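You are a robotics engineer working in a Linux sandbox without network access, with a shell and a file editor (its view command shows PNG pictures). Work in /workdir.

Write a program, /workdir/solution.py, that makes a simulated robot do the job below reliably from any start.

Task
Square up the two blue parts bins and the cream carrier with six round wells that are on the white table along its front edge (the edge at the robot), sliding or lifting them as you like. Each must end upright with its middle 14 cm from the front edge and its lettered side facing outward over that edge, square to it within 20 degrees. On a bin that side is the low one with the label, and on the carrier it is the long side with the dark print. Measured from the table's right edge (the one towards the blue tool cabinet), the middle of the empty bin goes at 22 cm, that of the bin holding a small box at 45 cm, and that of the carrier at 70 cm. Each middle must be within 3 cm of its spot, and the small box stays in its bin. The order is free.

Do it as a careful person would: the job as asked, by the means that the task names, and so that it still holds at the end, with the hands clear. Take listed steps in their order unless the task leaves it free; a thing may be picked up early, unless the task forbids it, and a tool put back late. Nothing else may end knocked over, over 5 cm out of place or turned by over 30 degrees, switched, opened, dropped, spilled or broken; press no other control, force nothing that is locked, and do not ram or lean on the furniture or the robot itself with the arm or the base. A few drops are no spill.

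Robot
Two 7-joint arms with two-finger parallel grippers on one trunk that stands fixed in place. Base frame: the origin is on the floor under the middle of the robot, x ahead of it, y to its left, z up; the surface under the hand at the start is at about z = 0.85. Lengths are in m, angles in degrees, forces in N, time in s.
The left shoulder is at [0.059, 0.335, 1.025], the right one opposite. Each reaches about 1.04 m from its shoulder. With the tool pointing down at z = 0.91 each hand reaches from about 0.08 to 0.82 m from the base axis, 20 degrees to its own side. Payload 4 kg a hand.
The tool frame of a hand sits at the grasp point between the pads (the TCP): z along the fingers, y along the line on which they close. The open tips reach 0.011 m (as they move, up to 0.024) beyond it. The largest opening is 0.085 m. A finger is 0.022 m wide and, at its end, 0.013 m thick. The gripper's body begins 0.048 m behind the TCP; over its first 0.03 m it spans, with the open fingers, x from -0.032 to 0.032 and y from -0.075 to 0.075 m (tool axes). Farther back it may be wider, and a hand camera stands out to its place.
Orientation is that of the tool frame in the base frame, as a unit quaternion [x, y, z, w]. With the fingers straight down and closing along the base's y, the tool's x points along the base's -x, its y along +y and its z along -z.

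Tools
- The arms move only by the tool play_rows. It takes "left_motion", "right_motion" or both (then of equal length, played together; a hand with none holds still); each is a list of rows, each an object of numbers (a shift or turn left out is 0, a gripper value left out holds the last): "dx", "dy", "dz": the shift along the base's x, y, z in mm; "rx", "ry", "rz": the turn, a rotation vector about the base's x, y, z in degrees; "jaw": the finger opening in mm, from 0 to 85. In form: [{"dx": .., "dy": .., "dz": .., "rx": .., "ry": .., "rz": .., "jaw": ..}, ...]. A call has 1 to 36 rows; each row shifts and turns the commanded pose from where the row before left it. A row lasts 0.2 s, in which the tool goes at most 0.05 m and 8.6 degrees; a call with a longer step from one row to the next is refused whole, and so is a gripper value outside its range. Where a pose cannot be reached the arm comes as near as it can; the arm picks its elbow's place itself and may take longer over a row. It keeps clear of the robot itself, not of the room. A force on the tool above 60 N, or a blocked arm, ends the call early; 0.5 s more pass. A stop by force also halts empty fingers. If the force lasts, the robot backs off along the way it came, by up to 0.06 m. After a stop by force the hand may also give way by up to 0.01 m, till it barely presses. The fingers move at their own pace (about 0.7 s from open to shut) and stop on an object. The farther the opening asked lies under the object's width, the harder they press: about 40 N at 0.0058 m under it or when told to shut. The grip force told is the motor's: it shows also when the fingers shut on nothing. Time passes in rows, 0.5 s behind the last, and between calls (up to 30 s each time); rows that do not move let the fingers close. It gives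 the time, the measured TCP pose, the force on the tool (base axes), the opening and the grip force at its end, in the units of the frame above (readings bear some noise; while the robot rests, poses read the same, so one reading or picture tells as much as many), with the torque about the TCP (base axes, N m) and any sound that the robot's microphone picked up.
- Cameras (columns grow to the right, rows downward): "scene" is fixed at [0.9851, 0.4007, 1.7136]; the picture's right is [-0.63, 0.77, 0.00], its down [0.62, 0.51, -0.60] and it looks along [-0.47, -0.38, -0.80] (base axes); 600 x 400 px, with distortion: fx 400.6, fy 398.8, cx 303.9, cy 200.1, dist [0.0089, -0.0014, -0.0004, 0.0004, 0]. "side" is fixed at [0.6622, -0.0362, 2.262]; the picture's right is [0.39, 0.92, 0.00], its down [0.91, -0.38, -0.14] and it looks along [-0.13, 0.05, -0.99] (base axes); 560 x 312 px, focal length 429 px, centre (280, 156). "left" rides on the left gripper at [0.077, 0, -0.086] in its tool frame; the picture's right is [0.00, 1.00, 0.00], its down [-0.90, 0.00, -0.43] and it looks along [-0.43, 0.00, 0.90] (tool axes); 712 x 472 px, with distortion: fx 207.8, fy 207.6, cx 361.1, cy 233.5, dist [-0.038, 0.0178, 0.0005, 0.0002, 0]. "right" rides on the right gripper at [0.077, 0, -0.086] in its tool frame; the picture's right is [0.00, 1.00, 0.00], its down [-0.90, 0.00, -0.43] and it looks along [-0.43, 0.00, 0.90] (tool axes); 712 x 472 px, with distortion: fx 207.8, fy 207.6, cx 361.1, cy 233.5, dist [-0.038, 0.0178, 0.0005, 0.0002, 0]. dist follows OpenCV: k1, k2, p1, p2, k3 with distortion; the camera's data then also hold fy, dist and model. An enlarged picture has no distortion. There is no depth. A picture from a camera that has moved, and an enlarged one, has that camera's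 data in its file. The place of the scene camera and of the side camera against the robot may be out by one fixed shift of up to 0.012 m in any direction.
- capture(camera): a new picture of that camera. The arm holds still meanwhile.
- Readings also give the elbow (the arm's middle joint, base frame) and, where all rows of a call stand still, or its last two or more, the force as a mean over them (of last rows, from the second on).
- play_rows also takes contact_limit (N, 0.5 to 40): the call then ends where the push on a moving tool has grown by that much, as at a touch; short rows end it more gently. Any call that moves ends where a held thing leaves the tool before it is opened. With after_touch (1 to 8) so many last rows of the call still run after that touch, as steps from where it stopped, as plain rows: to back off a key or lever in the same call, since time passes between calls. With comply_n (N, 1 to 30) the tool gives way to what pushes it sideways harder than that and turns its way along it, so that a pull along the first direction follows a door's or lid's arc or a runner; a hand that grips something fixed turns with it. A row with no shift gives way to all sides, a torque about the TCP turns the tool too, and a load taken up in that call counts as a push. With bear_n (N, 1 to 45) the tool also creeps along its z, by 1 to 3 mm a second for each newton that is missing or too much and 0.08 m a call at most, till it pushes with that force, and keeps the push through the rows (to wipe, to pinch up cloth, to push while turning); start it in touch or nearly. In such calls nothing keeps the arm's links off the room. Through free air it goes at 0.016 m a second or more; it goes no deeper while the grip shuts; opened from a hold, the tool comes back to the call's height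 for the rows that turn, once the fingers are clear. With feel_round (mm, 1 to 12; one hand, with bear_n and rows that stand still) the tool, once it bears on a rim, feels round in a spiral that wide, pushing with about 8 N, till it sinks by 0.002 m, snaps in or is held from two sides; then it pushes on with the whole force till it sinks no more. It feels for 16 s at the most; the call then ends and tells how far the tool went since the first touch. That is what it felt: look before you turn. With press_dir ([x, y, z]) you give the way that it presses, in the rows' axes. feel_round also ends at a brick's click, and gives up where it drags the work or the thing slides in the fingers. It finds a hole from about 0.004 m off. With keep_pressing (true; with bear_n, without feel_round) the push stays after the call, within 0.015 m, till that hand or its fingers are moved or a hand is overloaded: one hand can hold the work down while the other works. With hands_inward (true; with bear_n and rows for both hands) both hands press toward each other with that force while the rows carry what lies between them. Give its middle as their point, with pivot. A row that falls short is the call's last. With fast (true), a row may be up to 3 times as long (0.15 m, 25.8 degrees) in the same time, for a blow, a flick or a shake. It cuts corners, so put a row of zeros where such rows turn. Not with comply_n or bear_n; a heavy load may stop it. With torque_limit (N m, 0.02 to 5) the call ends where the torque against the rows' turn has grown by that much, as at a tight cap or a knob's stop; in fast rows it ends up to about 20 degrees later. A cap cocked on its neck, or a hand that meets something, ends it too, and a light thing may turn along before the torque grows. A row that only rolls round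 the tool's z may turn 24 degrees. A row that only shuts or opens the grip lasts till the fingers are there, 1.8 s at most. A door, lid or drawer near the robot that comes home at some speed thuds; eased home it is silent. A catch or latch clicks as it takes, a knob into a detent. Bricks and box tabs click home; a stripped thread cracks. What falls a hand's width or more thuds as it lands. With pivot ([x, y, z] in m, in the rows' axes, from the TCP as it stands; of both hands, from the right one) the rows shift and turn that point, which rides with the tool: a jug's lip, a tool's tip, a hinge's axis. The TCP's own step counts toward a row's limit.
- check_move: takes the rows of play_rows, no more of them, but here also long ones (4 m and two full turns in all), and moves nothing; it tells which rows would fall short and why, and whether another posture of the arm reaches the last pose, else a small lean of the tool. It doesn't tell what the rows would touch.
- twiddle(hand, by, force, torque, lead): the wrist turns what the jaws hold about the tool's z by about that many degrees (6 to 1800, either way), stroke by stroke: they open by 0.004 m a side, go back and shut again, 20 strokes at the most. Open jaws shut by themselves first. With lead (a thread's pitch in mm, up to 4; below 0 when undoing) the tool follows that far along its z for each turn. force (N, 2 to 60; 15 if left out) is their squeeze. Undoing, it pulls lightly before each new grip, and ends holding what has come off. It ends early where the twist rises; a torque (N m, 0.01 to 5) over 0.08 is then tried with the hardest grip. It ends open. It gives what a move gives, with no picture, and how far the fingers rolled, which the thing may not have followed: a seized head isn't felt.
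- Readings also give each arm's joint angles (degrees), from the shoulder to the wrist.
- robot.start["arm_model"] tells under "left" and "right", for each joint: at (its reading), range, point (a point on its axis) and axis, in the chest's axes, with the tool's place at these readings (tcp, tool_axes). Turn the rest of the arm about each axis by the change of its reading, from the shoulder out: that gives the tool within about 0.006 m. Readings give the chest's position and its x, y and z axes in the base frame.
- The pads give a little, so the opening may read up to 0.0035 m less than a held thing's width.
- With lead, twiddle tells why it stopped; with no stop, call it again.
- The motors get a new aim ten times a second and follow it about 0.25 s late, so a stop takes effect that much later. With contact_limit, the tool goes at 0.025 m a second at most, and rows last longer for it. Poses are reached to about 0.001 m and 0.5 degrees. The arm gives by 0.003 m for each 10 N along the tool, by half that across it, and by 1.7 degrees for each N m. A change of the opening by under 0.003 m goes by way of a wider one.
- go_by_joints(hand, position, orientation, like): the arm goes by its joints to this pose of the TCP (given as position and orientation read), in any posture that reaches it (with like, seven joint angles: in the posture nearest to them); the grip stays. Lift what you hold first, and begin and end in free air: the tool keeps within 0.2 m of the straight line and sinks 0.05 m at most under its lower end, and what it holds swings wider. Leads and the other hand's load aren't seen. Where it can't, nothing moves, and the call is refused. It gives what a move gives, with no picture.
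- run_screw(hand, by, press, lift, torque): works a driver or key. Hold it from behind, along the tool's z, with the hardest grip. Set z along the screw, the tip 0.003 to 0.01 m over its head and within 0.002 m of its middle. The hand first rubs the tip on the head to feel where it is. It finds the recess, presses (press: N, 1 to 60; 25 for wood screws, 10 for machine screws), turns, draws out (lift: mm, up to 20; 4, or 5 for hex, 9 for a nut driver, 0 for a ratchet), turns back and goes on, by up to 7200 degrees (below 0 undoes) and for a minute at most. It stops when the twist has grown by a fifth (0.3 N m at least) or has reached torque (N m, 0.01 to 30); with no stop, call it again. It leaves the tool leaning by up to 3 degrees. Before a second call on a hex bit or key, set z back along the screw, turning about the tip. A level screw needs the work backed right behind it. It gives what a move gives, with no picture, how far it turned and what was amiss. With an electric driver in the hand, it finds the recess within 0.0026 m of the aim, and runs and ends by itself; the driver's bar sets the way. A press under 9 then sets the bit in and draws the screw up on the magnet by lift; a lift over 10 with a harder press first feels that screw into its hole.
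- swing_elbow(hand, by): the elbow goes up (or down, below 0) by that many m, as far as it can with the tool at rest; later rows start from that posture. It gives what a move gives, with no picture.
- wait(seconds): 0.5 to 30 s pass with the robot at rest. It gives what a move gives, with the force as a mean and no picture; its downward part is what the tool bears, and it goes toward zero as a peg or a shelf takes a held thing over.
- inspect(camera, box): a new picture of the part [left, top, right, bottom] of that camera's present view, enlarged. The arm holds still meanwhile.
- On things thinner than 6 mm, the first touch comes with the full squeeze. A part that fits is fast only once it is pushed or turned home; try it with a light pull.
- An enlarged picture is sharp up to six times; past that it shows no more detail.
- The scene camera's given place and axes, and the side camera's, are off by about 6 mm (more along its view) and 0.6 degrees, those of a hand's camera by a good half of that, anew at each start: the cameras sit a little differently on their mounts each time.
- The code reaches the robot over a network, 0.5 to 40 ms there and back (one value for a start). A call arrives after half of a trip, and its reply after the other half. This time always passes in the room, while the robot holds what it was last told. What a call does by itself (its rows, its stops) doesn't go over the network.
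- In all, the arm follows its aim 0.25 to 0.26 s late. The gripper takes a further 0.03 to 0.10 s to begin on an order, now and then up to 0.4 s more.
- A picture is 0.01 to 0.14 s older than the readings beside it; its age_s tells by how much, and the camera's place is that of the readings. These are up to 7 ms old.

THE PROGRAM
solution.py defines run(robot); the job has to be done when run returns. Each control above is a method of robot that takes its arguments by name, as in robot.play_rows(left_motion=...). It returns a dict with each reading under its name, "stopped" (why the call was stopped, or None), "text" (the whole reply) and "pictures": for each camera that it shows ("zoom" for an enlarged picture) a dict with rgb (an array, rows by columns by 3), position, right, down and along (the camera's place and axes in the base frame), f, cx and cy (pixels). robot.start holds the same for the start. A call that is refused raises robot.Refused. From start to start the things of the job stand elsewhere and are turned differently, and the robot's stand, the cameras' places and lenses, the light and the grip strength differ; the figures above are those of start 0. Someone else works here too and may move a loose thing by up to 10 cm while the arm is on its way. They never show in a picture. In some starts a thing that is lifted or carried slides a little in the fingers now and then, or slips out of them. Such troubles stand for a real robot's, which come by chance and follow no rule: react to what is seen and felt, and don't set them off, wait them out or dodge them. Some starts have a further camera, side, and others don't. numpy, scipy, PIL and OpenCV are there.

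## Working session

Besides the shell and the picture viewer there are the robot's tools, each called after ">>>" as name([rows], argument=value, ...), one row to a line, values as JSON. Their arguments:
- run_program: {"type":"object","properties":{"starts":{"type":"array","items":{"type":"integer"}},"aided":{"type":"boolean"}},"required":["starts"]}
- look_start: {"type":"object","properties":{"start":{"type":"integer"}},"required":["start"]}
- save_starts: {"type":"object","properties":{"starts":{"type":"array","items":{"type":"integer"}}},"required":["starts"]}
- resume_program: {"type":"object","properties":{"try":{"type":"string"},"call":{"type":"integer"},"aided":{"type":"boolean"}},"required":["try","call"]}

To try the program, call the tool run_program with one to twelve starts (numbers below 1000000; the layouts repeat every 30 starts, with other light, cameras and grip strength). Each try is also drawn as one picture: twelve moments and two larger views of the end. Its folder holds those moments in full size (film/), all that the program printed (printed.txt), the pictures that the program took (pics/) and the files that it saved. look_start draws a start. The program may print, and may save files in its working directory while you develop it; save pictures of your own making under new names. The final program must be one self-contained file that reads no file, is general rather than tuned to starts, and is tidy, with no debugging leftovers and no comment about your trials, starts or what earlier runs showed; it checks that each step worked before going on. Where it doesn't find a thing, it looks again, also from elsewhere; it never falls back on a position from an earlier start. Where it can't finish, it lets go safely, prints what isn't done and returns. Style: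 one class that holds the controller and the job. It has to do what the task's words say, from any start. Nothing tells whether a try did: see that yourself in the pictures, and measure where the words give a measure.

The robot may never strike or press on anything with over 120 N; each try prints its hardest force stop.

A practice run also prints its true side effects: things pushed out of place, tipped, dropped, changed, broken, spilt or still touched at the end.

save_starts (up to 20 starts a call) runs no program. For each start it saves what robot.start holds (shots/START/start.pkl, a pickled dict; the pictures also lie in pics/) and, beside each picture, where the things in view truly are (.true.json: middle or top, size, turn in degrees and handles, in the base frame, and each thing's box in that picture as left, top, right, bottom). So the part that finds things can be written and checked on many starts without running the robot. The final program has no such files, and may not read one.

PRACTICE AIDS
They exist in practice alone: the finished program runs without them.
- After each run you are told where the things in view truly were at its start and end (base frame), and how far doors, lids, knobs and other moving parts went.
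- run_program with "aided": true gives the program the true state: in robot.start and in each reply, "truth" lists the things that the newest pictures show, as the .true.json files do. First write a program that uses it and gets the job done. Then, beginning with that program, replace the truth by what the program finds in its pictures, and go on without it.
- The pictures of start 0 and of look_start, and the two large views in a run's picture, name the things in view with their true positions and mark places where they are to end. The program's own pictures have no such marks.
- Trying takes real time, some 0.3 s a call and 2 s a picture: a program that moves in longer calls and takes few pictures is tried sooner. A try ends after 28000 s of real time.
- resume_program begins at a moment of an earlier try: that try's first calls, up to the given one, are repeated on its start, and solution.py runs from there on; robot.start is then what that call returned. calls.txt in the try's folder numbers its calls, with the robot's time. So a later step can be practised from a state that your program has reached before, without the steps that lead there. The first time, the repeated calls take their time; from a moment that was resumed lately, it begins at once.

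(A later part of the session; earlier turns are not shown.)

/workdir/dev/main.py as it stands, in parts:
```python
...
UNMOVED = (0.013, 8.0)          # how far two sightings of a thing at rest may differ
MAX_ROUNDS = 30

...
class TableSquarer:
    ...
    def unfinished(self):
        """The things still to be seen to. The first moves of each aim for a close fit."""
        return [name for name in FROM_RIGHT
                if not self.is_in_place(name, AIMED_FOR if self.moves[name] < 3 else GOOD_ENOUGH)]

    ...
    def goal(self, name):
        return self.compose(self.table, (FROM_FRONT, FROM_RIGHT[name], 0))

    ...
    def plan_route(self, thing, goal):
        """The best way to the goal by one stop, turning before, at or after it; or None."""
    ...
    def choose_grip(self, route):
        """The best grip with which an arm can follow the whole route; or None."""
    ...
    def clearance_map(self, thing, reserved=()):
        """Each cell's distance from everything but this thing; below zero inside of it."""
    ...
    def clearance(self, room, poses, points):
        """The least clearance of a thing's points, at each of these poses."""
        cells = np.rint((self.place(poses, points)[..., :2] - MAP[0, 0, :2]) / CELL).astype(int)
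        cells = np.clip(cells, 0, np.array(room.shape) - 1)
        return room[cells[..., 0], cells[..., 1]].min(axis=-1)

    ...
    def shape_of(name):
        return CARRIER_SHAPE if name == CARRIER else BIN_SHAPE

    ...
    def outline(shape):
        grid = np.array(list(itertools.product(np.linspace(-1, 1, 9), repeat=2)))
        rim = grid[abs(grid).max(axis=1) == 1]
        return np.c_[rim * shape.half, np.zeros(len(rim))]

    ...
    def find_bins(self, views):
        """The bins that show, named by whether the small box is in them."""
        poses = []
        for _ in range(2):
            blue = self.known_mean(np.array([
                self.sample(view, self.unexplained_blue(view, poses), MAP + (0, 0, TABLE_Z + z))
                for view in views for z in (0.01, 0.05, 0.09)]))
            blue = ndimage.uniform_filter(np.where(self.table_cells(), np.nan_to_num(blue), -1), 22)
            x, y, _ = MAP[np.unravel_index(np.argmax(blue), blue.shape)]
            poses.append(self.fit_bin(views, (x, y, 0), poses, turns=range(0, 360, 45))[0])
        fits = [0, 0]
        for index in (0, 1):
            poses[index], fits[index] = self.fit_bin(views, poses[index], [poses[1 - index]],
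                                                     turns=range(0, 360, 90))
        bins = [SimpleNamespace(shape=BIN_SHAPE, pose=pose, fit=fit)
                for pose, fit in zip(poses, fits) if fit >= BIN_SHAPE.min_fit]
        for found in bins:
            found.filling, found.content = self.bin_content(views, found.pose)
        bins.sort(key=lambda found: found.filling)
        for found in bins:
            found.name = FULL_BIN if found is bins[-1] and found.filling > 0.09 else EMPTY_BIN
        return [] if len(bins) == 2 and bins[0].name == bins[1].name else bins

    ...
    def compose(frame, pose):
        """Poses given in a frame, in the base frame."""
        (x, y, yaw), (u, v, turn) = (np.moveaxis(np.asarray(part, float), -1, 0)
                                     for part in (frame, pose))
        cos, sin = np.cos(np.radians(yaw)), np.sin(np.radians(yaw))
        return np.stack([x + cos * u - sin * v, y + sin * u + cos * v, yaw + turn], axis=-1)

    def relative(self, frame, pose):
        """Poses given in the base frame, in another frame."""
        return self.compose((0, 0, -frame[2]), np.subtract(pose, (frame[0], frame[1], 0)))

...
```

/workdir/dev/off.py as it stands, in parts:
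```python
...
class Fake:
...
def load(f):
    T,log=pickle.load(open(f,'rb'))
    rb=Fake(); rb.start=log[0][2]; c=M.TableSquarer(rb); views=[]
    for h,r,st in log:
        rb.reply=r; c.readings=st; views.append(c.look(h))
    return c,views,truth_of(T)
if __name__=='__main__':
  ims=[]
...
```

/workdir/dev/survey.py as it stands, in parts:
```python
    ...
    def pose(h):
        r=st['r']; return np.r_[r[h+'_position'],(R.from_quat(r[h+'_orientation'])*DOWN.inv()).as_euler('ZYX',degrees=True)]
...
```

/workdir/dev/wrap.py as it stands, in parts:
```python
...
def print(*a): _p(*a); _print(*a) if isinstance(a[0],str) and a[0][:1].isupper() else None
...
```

>>> resume_program(try="runs/009_start13", call=27, aided=true)

```text
start 13: the program ran to its end; ended at 48 s after 4 calls; force stops 0; side effects: bin is still touched; picture: runs/011_start13/film.png
truly, at the start (base frame, m): blue parts bin middle [0.614, -0.005, 0.899], turned -40.0 degrees; white table top [1.053, 0.307, 0.85], turned -90.0 degrees; blue parts bin middle [0.721, -0.232, 0.899], turned 118.0 degrees; cylinder carrier middle [0.707, 0.344, 0.865], turned -40.0 degrees; small screw box middle [0.605, -0.003, 0.894], turned -58.0 degrees
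truly, at the end (base frame, m): blue parts bin middle [0.484, 0.068, 0.899], turned -90.0 degrees; white table top [1.053, 0.307, 0.85], turned -90.0 degrees; blue parts bin middle [0.721, -0.232, 0.899], turned 118.0 degrees; cylinder carrier middle [0.707, 0.344, 0.865], turned -40.0 degrees; small screw box middle [0.48, 0.077, 0.894], turned -108.0 degrees; black cylinder middle [0.81, 0.117, 0.909], turned 21.0 degrees; black cylinder middle [0.86, 0.17, 0.909], turned -16.0 degrees; black cylinder middle [0.861, 0.064, 0.909], turned 58.0 degrees; black cylinder middle [0.912, 0.119, 0.909], turned 95.0 degrees; black cylinder middle [0.909, 0.224, 0.909], turned -53.0 degrees
[0.5265, 0.1366, 0.9572] [1.0, -0.3, 5.6] [0.02, -0.32, 0.04] 0.0029
{'name': 'blue parts bin', 'centre': [0.484, 0.068, 0.899], 'size': [0.14, 0.158, 0.098], 'yaw': -90.0, 'tilt': 0}
{'name': 'blue parts bin', 'centre': [0.721, -0.232, 0.899], 'size': [0.138, 0.158, 0.098], 'yaw': 118.0, 'tilt': 0}
{'name': 'small screw box', 'centre': [0.48, 0.077, 0.894], 'size': [0.088, 0.03, 0.082], 'yaw': -108.0, 'tilt': 0}
```

```bash
cd /workdir; grep -n "^move\|carri.*pic" runs/009_start12/dev.txt | cut -c1-120; sed -n 36,50p runs/009_start12/calls.txt; cat > solution.py <<'E'
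import numpy as np
def run(robot):
    def show(tag,r): print(tag,'z',r['left_position'][2],'F',r['left_force'],'gap',r['left_finger_gap'],r['left_gripper_force'],(r['stopped'] or '')[:40])
    show('start',robot.start)
    r=robot.play_rows(left_motion=[{'jaw':32},{}]); show('jaw32',r)
    r=robot.play_rows(left_motion=[{'dz':-1}]*14,contact_limit=3); show('probe',r)
    z=r['left_position'][2]
    r=robot.play_rows(left_motion=[{'dz':(0.884-z)*1000},{}]); show('back',r)
    r=robot.play_rows(left_motion=[{'jaw':0},{}]); show('shut',r)
    r=robot.play_rows(left_motion=[{'dz':10},{'dz':10},{}]); show('lift',r)
    for i in range(3):
        r=robot.play_rows(left_motion=[{'dz':30},{'dz':-30},{'dx':-30},{'dx':30}]*3+[{}]); show('shake',r)
    r=robot.play_rows(left_motion=[{'dz':-2}]*12,contact_limit=7); show('down',r)
    r=robot.play_rows(left_motion=[{'jaw':56},{},{'dz':40},{'dz':40}])
E
```

```text
2:  close carri True d [ 0.1  1.7 -0.2] fit 1.00 e [-0.4 -1.  -0.2] pic 5
5:move bin w right hold [   0.025   -0.066 -180.   ] pitch 0 gcost 0.69 rcost 0.18 [[0.56, -0.01, 50.0], [0.43, 0.07, 0.
13:move carri left hold [ 0.  0. 90.] pitch 0 gcost 0.29 rcost 0.22 [[0.62, 0.37, 49.7], [0.53, 0.35, 24.85], [0.53, 0.3
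14:  close carri True d [ 0.2  4.  -0.6] fit 1.00 e [ 0.3  1.3 -0.9] pic 16
17:  close carri True d [ 0.2 -1.5  1.7] fit 1.00 e [ 0.3  1.3 -0.9] pic 17
23:  close carri True d [-2.5  0.4 -0.6] fit 0.99 e [-3.2 -0.2 -0.2] pic 22
26:move empty right hold [   0.074    0.    -450.   ] pitch 0 gcost 0.68 rcost 0.43 [[0.66, -0.27, 187.25], [0.43, -0.16
36 57.6 s capture
37 63.9 s play_rows
38 63.9 s check_move
39 68.0 s play_rows
40 68.0 s capture
41 69.1 s play_rows
42 74.9 s play_rows
43 74.9 s capture
44 76.3 s play_rows
45 77.5 s play_rows
46 80.0 s play_rows
47 82.6 s play_rows
48 84.2 s play_rows
49 85.3 s play_rows
50 88.2 s play_rows
```

>>> resume_program(try="runs/009_start12", call=43, aided=true)

```text
start 12: the program ran to its end; ended at 95 s after 10 calls; force stops 0; side effects: none; picture: runs/012_start12/film.png
truly, at the start (base frame, m): blue parts bin middle [0.564, -0.005, 0.899], turned -40.0 degrees; white table top [1.003, 0.307, 0.85], turned -90.0 degrees; blue parts bin middle [0.662, -0.271, 0.899], turned 97.0 degrees; cylinder carrier middle [0.623, 0.377, 0.865], turned -40.0 degrees; small screw box middle [0.555, -0.003, 0.894], turned -58.0 degrees; black cylinder middle [0.76, 0.117, 0.909], turned 21.0 degrees; black cylinder middle [0.81, 0.17, 0.909], turned -16.0 degrees; black cylinder middle [0.811, 0.064, 0.909], turned 58.0 degrees
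truly, at the end (base frame, m): blue parts bin middle [0.428, 0.074, 0.899], turned -90.0 degrees; white table top [1.003, 0.307, 0.85], turned -90.0 degrees; blue parts bin middle [0.662, -0.271, 0.899], turned 97.0 degrees; cylinder carrier middle [0.623, 0.378, 0.865], turned -41.0 degrees; black cylinder middle [0.81, 0.17, 0.909], turned -16.0 degrees; black cylinder middle [0.859, 0.224, 0.909], turned -53.0 degrees; black cylinder middle [0.76, 0.117, 0.909], turned 21.0 degrees; black cylinder middle [0.913, 0.278, 0.909], turned -90.0 degrees; black cylinder middle [0.862, 0.119, 0.909], turned 95.0 degrees; small screw box middle [0.424, 0.082, 0.894], turned -108.0 degrees; black cylinder middle [0.811, 0.064, 0.909], turned 58.0 degrees; wooden dowel middle [0.673, 0.74, 0.899], turned -55.0 degrees; teach pendant middle [0.729, 0.821, 0.951], turned -90.0 degrees
truly, parts that move: emergency stop button slides from 0 (shut) to 5 (open) mm: 0 at the start, 0 to 0 on the way, 0 at the end; loose back film margin turns from -100 (shut) to 100 (open) degrees: -0 at the start, -0 to -0 on the way, -0 at the end; loose front film margin turns from -100 (shut) to 100 (open) degrees: 0.1 at the start, 0.1 to 0.1 on the way, 0.1 at the end
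start z 0.8852 F [0.0, -0.6, 0.0] gap 0.0564 0.1 
jaw32 z 0.8853 F [0.0, 0.4, -0.4] gap 0.0324 0.2 
probe z 0.8813 F [0.3, -0.6, -0.1] gap 0.0324 0.0 stopped in row 6 (left hand): the force 
back z 0.8847 F [0.1, -0.3, 0.2] gap 0.0324 0.0 
shut z 0.8846 F [-1.0, -1.6, -0.5] gap 0.027 20.2 
lift z 0.9038 F [-0.3, 0.1, -7.1] gap 0.027 20.7 
shake z 0.9026 F [0.1, -0.1, -7.5] gap 0.0263 20.9 
shake z 0.9045 F [0.5, -0.2, -7.3] gap 0.0263 20.8 
shake z 0.9054 F [-0.4, 0.2, -7.1] gap 0.0263 20.5 
down z 0.8857 F [0.5, 0.7, -4.7] gap 0.0263 21.0 stopped in row 12 (left hand): the force
```

```bash
cd /workdir; sed -i 's/found.filling > 0.09/found.filling > 0.11/; s/MAX_ROUNDS = 30/MAX_ROUNDS = 40/' dev/main.py; cat > dev/mc.py <<'E'
import sys,time,numpy as np,itertools
sys.path.insert(0,'dev')
import main as M
from types import SimpleNamespace as S
from off import Fake
from multiprocessing import Pool
CYL=[(0.47,0.497),(0.52,0.55),(0.521,0.444),(0.569,0.604),(0.572,0.499),(0.623,0.658)]
BOX=np.array([(-0.004+u*np.cos(1.26)-v*np.sin(1.26)*-1*-1,0.008+u*np.sin(1.26)+v*np.cos(1.26)) for u in np.arange(-.044,.045,.004) for v in np.arange(-.015,.016,.005)])[:, ::-1]*[1,1]
class Sim(M.TableSquarer):
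    def can_follow(s,h,p): return True
    def park(s,*h): pass
    def survey(s): pass
    def take_usual_posture(s): pass
    def report(s): pass
    def read_print(s): s.carrier_yaw=s.things[M.CARRIER].pose[2]; return True
    def relocate(s,route,grip):
        s.log.append((route.thing.name[:5],grip.hand[0],grip.hold[:2],grip.pitch,round(float(s.clearance(route.room,route.poses,s.outline(route.thing.shape)).min()),3)))
        route.thing.pose=route.stops[-1].copy(); s.moves[route.thing.name]+=1
def one(a):
    seed,mode=a; g=np.random.default_rng(seed); rb=Fake(); rb.start={}; c=Sim(rb); c.log=[]
    c.table=np.array([g.choice([.24,.29,.34]),g.choice([-.48,-.43,-.38]),0.])
    rel=c.relative(c.table,M.MAP)
    c.clutter=(rel[...,0]>0.31)&(rel[...,1]>0.945)
    for p in CYL: c.clutter|=np.hypot(rel[...,0]-p[0],rel[...,1]-p[1])<0.027
    for n in (M.FULL_BIN,M.EMPTY_BIN,M.CARRIER):
        for _ in range(1000):
            if mode==0: p={M.FULL_BIN:(.274,.375,50),M.EMPTY_BIN:(g.uniform(.29,.385),g.uniform(.07,.17),g.uniform(0,360)),M.CARRIER:(g.uniform(.29,.38),g.uniform(.69,.83),50)}[n]
            else: p=(g.uniform(.1,.42),g.uniform(.1,.9),g.uniform(0,360))
            t=S(name=n,shape=c.shape_of(n),pose=c.compose(c.table,p),content=BOX if n==M.FULL_BIN else np.zeros((0,2)))
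            if c.clearance(c.clearance_map(t),t.pose,c.outline(t.shape))>0.005: break
        c.things[n]=t
    if mode==0:
        t=c.things[list(c.things)[g.integers(3)]]
        for _ in range(100):
            an=g.uniform(0,6.3); p=t.pose+np.r_[g.uniform(.05,.1)*np.array([np.cos(an),np.sin(an)]),0]
            if c.clearance(c.clearance_map(t),p,c.outline(t.shape))>0.0 and c.relative(c.table,p)[1]>0.04: t.pose=p; break
    start={n[:5]:np.round(c.relative(c.table,t.pose),2).tolist() for n,t in c.things.items()}
    c.run()
    return seed,c.unfinished(),c.table[:2],start,c.log
if __name__=='__main__':
    mode,n=int(sys.argv[1]),int(sys.argv[2]); R=Pool(2).map(one,[(s,mode) for s in range(n)])
    bad=[r for r in R if r[1]]; print('failed',len(bad),'of',n,'moves',np.bincount([len(r[4]) for r in R]))
    for r in bad[:12]: print(r[0],r[1],r[2],r[3],[l[0] for l in r[4]])
    print('off-centre carrier grips',sum(l[0]=='carri' and l[2]!=(0,0) for r in R for l in r[4]),'tilted',sum(l[3]!=0 for r in R for l in r[4]),'gap<10mm',sum(l[4]<.01 for r in R for l in r[4]))
E
time python3 dev/mc.py 0 160; time python3 dev/mc.py 1 60
```

```text
failed 0 of 160 moves [  0   0   0 160]
off-centre carrier grips 0 tilted 9 gap<10mm 12
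failed 36 of 60 moves [ 0  0  1 17  7 16  6  9  3  0  0  1]
0 ['empty bin'] [ 0.34 -0.43] {'bin w': [0.19, 0.13, 5.95], 'empty': [0.36, 0.83, 218.39], 'carri': [0.33, 0.53, 336.63]} ['carri', 'bin w', 'empty']
2 ['carrier'] [ 0.34 -0.48] {'bin w': [0.2, 0.75, 33.09], 'empty': [0.12, 0.32, 236.68], 'carri': [0.28, 0.22, 155.75]} ['carri', 'carri', 'empty', 'bin w', 'carri']
4 ['empty bin'] [ 0.34 -0.38] {'bin w': [0.29, 0.4, 288.68], 'empty': [0.16, 0.8, 195.82], 'carri': [0.29, 0.66, 339.41]} ['bin w', 'carri', 'empty', 'carri', 'empty', 'empty']
6 ['empty bin'] [ 0.29 -0.43] {'bin w': [0.21, 0.4, 134.82], 'empty': [0.21, 0.64, 44.27], 'carri': [0.41, 0.76, 282.68]} ['bin w', 'empty', 'carri', 'empty', 'empty']
7 ['empty bin'] [ 0.34 -0.43] {'bin w': [0.39, 0.72, 81.07], 'empty': [0.2, 0.8, 1.9], 'carri': [0.2, 0.32, 91.75]} ['empty', 'carri', 'bin w', 'empty', 'empty']
9 ['carrier'] [ 0.29 -0.38] {'bin w': [0.19, 0.58, 279.91], 'empty': [0.39, 0.12, 157.41], 'carri': [0.34, 0.32, 281.73]} ['empty', 'bin w', 'carri', 'bin w', 'carri', 'carri']
11 ['empty bin', 'carrier'] [ 0.24 -0.48] {'bin w': [0.26, 0.58, 10.33], 'empty': [0.15, 0.84, 25.35], 'carri': [0.19, 0.21, 283.69]} ['bin w', 'empty', 'empty', 'empty', 'carri', 'carri', 'carri']
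13 ['empty bin', 'carrier'] [ 0.34 -0.38] {'bin w': [0.37, 0.75, 94.12], 'empty': [0.12, 0.86, 220.97], 'carri': [0.27, 0.19, 293.04]} ['bin w', 'empty', 'empty', 'empty', 'carri', 'carri', 'carri']
14 ['carrier'] [ 0.24 -0.38] {'bin w': [0.22, 0.66, 309.64], 'empty': [0.33, 0.47, 206.09], 'carri': [0.34, 0.15, 232.88]} ['carri', 'empty', 'bin w', 'carri', 'carri']
15 ['empty bin'] [ 0.34 -0.38] {'bin w': [0.36, 0.38, 16.14], 'empty': [0.35, 0.78, 199.84], 'carri': [0.4, 0.11, 320.11]} ['bin w', 'empty', 'carri', 'carri', 'carri', 'empty', 'carri', 'empty']
16 ['empty bin'] [ 0.29 -0.43] {'bin w': [0.24, 0.18, 125.31], 'empty': [0.16, 0.66, 55.8], 'carri': [0.19, 0.86, 107.76]} ['bin w', 'carri', 'carri', 'carri', 'empty', 'carri', 'empty', 'empty']
17 ['empty bin', 'carrier'] [ 0.34 -0.38] {'bin w': [0.15, 0.55, 132.51], 'empty': [0.3, 0.69, 5.5], 'carri': [0.16, 0.23, 166.3]} ['bin w', 'empty', 'carri', 'carri', 'carri', 'empty', 'empty']
off-centre carrier grips 6 tilted 23 gap<10mm 13
real	2m33.013s
user	4m28.857s
sys	0m29.334s

real	4m7.856s
user	5m50.637s
sys	1m16.096s
```

```bash
cd /workdir; cat > dev/reach.py <<'E'
import sys,numpy as np
sys.path.insert(0,'dev')
import main as M
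from mc import *
def mk(table):
    rb=Fake(); rb.start={}; c=Sim(rb); c.log=[]; c.table=np.array([*table,0.]); rel=c.relative(c.table,M.MAP)
    c.clutter=(rel[...,0]>0.31)&(rel[...,1]>0.945)
    for p in CYL: c.clutter|=np.hypot(rel[...,0]-p[0],rel[...,1]-p[1])<0.027
    return c
def tr(a):
    n,table,pose=a; c=mk(table); t=S(name=n,shape=c.shape_of(n),pose=np.array(pose,float),content=np.zeros((0,2))); c.things[n]=t; c.carrier_yaw=0
    r=c.plan_route(t,c.goal(n)); g=r and c.choose_grip(r)
    return 'route' if not r else 'X' if not g else ('o' if n==M.CARRIER and g.hold[:2]!=(0,0) else 'b' if g.hold[0]>0.07 else '')+str(g.pitch)
P=Pool(2)
for x in (0.80,0.83):
    print('carrier',x,P.map(tr,[(M.CARRIER,(.34,-.38),(x,y,50)) for y in (.36,.40,.44)]))
    for y,tb in ((-.2,-.38),(-.3,-.38),(-.4,-.48)): print('bin',x,y,P.map(tr,[(M.EMPTY_BIN,(.34,tb),(x,y,yaw)) for yaw in range(0,360,30)]))
E
python3 dev/reach.py; cat dev/main.py dev/wrap.py > solution.py; echo "
CARRIER_SHAPE.grips.pop(0)" >> solution.py
```

```text
carrier 0.8 ['18', '18', '18']
bin 0.8 -0.2 ['18', '18', '18', 'b18', '-18', '-18', 'b18', 'b18', '-18', 'b18', '18', '18']
bin 0.8 -0.3 ['18', '18', '18', 'b18', '0', '-18', 'b18', 'b0', '0', 'b18', '18', '18']
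bin 0.8 -0.4 ['18', '18', '18', 'b18', '0', '-18', 'b-18', 'b18', '0', 'b18', '18', '18']
carrier 0.83 ['o18', 'o18', 'o18']
bin 0.83 -0.2 ['18', '18', '18', 'b18', 'b18', '-18', 'X', 'X', '-18', 'b18', 'X', '18']
bin 0.83 -0.3 ['18', '18', '18', 'b18', '-18', '-18', 'X', 'b18', '-18', 'b18', '18', '18']
bin 0.83 -0.4 ['18', '18', '18', 'b18', '-18', '-18', 'X', 'b18', '-18', 'b18', '18', '18']
```

>>> run_program(starts=[19,20], aided=true)

```text
start 19: the program ran to its end; ended at 161 s after 90 calls; force stops 0; side effects: none; picture: runs/013_start19/film.png
truly, at the start (base frame, m): blue parts bin middle [0.614, -0.105, 0.899], turned -40.0 degrees; white table top [1.053, 0.207, 0.85], turned -90.0 degrees; blue parts bin middle [0.688, -0.347, 0.899], turned -66.0 degrees; cylinder carrier middle [0.701, 0.356, 0.865], turned -40.0 degrees; small screw box middle [0.605, -0.103, 0.894], turned -58.0 degrees; black cylinder middle [0.81, 0.017, 0.909], turned 21.0 degrees
truly, at the end (base frame, m): blue parts bin middle [0.474, -0.032, 0.899], turned -90.0 degrees; white table top [1.053, 0.207, 0.85], turned -90.0 degrees; blue parts bin middle [0.479, -0.257, 0.899], turned -90.0 degrees; cylinder carrier middle [0.478, 0.222, 0.865], turned -90.0 degrees; emergency stop button middle [0.687, 0.636, 0.995], slid to 0.0 (shut 0.0, open 0.005)
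truly, parts that move: emergency stop button slides from 0 (shut) to 5 (open) mm: 0 at the start, 0 to 0 on the way, 0 at the end; loose front film margin turns from -100 (shut) to 100 (open) degrees: 0.1 at the start, 0.1 to 0.1 on the way, 0.1 at the end
Done: the bin with the box is 13.4 cm from the front edge and 44.7 cm from the right edge, turned -0.1 deg.
Done: the empty bin is 14.0 cm from the front edge and 22.2 cm from the right edge, turned -0.4 deg.
Done: the carrier is 13.8 cm from the front edge and 69.9 cm from the right edge, turned 0.4 deg.

start 20: the program ran to its end; ended at 215 s after 118 calls; force stops 0; side effects: none; picture: runs/013_start20/film.png
truly, at the start (base frame, m): blue parts bin middle [0.564, -0.055, 0.899], turned -40.0 degrees; white table top [1.003, 0.257, 0.85], turned -90.0 degrees; blue parts bin middle [0.64, -0.347, 0.899], turned 180.0 degrees; cylinder carrier middle [0.665, 0.335, 0.865], turned -40.0 degrees; small screw box middle [0.555, -0.053, 0.894], turned -58.0 degrees; black cylinder middle [0.76, 0.067, 0.909], turned 21.0 degrees; black cylinder middle [0.81, 0.12, 0.909], turned -16.0 degrees
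truly, at the end (base frame, m): blue parts bin middle [0.427, 0.022, 0.899], turned -90.0 degrees; white table top [1.003, 0.257, 0.85], turned -90.0 degrees; blue parts bin middle [0.427, -0.207, 0.899], turned -90.0 degrees; cylinder carrier middle [0.429, 0.274, 0.865], turned -90.0 degrees; emergency stop button middle [0.637, 0.686, 0.995], slid to 0.0 (shut 0.0, open 0.005)
truly, parts that move: emergency stop button slides from 0 (shut) to 5 (open) mm: 0 at the start, 0 to 0 on the way, 0 at the end; loose back film margin turns from -100 (shut) to 100 (open) degrees: -0 at the start, -0 to -0 on the way, -0 at the end; loose front film margin turns from -100 (shut) to 100 (open) degrees: 0.1 at the start, 0.1 to 0.1 on the way, 0.1 at the end
The carrier slipped or met something on the way.
Done: the bin with the box is 13.7 cm from the front edge and 45.1 cm from the right edge, turned 0.0 deg.
Done: the empty bin is 13.6 cm from the front edge and 22.1 cm from the right edge, turned 0.0 deg.
Done: the carrier is 13.9 cm from the front edge and 70.3 cm from the right edge, turned 0.1 deg.
```

```bash
cd /workdir; for s in 19 20; do echo == $s; grep -A11 "^move carri" runs/013_start$s/dev.txt | grep -v "^survey" | sed 's/; the commanded.*//' | cut -c1-150; done; python3 - <<'E'
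import glob,json,pickle,numpy as np
for s in range(30):
    T=json.load(open(sorted(glob.glob(f'/workdir/shots/{s}/pics/*scene*.true.json'))[0]))
    T=T if isinstance(T,list) else T.get('things',T)
    for t in T:
        if t['name']=='blue parts bin' and t['size'][0]==0.138 and t['centre'][0]>0.66: print(s,t['centre'][:2],(t['yaw']+90)%360)
E
```

```text
== 19
move carri left hold [ -0.036   0.035 180.   ] pitch 0 gcost 1.33 rcost 1.01 [[0.7, 0.35, 49.7], [0.7, 0.35, 49.7], [0.7, 0.35, 49.7], [0.48, 0.22, -0
  close carri True d [3.8 7.  0.2] fit 1.00 e [ 1.9  3.5 -0.1] pic 22
    gap 0.0562 F [-0.7, -0.4, -0.7] T [-0.03, 0.01, -0.02] z 1.009 
    gap 0.0562 F [-0.4, 0.3, 1.2] T [0.02, -0.02, 0.01] z 0.882 
  close carri True d [0.5 0.1 0.4] fit 0.98 e [ 1.9  3.5 -0.1] pic 23
    gap 0.0264 F [0.1, -0.3, -7.8] T [-0.05, 0.3, -0.01] z 0.898 
    gap 0.0264 F [0.3, -0.4, -6.9] T [-0.04, 0.35, -0.02] z 0.901 
    gap 0.0264 F [-0.2, -0.8, -7.8] T [0.23, 0.24, 0.01] z 0.898 
  close carri True d [-1.5  1.  -0.8] fit 1.00 e [-3.7 -1.2 -0.8] pic 28
  ink 0.344
== 20
move carri left hold [ -0.036   0.035 180.   ] pitch 0 gcost 1.32 rcost 0.26 [[0.66, 0.33, 49.8], [0.66, 0.33, 49.8], [0.66, 0.33, 49.8], [0.43, 0.27,
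  close carri True d [3.6 3.5 0.2] fit 1.00 e [0.5 2.5 0. ] pic 16
    gap 0.0563 F [-0.1, 0.1, -0.1] T [-0.01, 0.0, -0.02] z 1.010 
    gap 0.0563 F [0.1, -0.9, 0.1] T [-0.02, -0.01, 0.0] z 0.884 
  close carri True d [-0.2  0.3  0.2] fit 0.97 e [0.5 2.5 0. ] pic 17
    gap 0.0273 F [-0.2, -1.5, -7.1] T [-0.02, 0.38, 0.0] z 0.900 
    gap 0.0273 F [-0.1, 0.1, -8.0] T [0.0, 0.4, 0.0] z 0.900 
  STOP stopped in row 8 (left hand): the force on the tool changed by as much as was asked
    gap 0.0000 F [-1.0, 1.4, 2.0] T [0.01, 0.06, -0.01] z 0.904 
The carrier slipped or met something on the way.
  close carri True d [ 0.1 -0.9 -0.3] fit 1.00 e [-2.4 -2.2 -0.3] pic 22
--
move carri left hold [ -0.036   0.035 180.   ] pitch 0 gcost 1.30 rcost 0.20 [[0.61, 0.32, 36.8], [0.61, 0.32, 36.8], [0.61, 0.32, 36.8], [0.43, 0.27,
  close carri True d [3.  2.2 0.1] fit 1.00 e [ 1.5  1.9 -0.1] pic 27
    gap 0.0563 F [-0.5, 0.1, 0.3] T [-0.02, 0.02, -0.02] z 1.009 
    gap 0.0563 F [-0.4, 0.4, 0.2] T [0.01, -0.01, 0.0] z 0.883 
  close carri True d [-0.5  0.5  0.3] fit 0.96 e [ 1.5  1.9 -0.1] pic 28
    gap 0.0272 F [-0.1, -0.1, -7.9] T [0.03, 0.32, 0.01] z 0.900 
    gap 0.0272 F [-0.6, -1.3, -7.1] T [0.07, 0.31, -0.02] z 0.899 
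    gap 0.0272 F [0.4, 0.7, -6.8] T [0.29, 0.24, -0.02] z 0.900 
  STOP stopped in row 5 (left hand): the force on the tool changed by as much as was asked
  close carri True d [-1.7 -0.3 -0.1] fit 0.99 e [-4.   0.3 -0.3] pic 33
  ink 0.345
3 [0.671, -0.309] 267.0
5 [0.675, -0.213] 267.0
11 [0.665, -0.303] 162.0
12 [0.662, -0.271] 187.0
13 [0.721, -0.232] 208.0
19 [0.688, -0.347] 24.0
24 [0.725, -0.317] 128.0
25 [0.696, -0.241] 24.0
27 [0.712, -0.355] 251.0
```

```bash
cd /workdir; cat > dev/reach2.py <<'E'
import sys,numpy as np
sys.path.insert(0,'dev')
import main as M
from mc import *
def tr(a):
    table,pose=a
    rb=Fake(); rb.start={}; c=Sim(rb); c.log=[]; c.table=np.array([*table,0.]); rel=c.relative(c.table,M.MAP)
    c.clutter=(rel[...,0]>0.31)&(rel[...,1]>0.945)
    for p in CYL: c.clutter|=np.hypot(rel[...,0]-p[0],rel[...,1]-p[1])<0.027
    for n in M.FROM_RIGHT: c.things[n]=S(name=n,shape=c.shape_of(n),pose=np.array(pose,float) if n==M.EMPTY_BIN else c.goal(n),content=np.zeros((0,2)))
    c.run(); return 'X' if c.unfinished() else len(c.log)
P=Pool(2)
for x in (0.83,0.85):
    for y,tb in ((-.2,-.38),(-.3,-.38),(-.4,-.48)): print('bin',x,y,P.map(tr,[((.34,tb),(x,y,yaw)) for yaw in range(0,360,30)]))
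E
python3 dev/reach2.py
```

```text
bin 0.83 -0.2 [1, 1, 1, 1, 1, 1, 2, 2, 1, 1, 'X', 1]
bin 0.83 -0.3 [1, 1, 1, 1, 1, 1, 2, 1, 1, 1, 1, 1]
bin 0.83 -0.4 [1, 1, 1, 1, 1, 1, 2, 1, 1, 1, 1, 1]
bin 0.85 -0.2 [1, 1, 1, 'X', 1, 1, 2, 2, 1, 1, 'X', 1]
bin 0.85 -0.3 [1, 1, 1, 1, 1, 1, 2, 1, 1, 1, 'X', 1]
bin 0.85 -0.4 [1, 1, 'X', 1, 1, 1, 2, 1, 1, 1, 1, 1]
```

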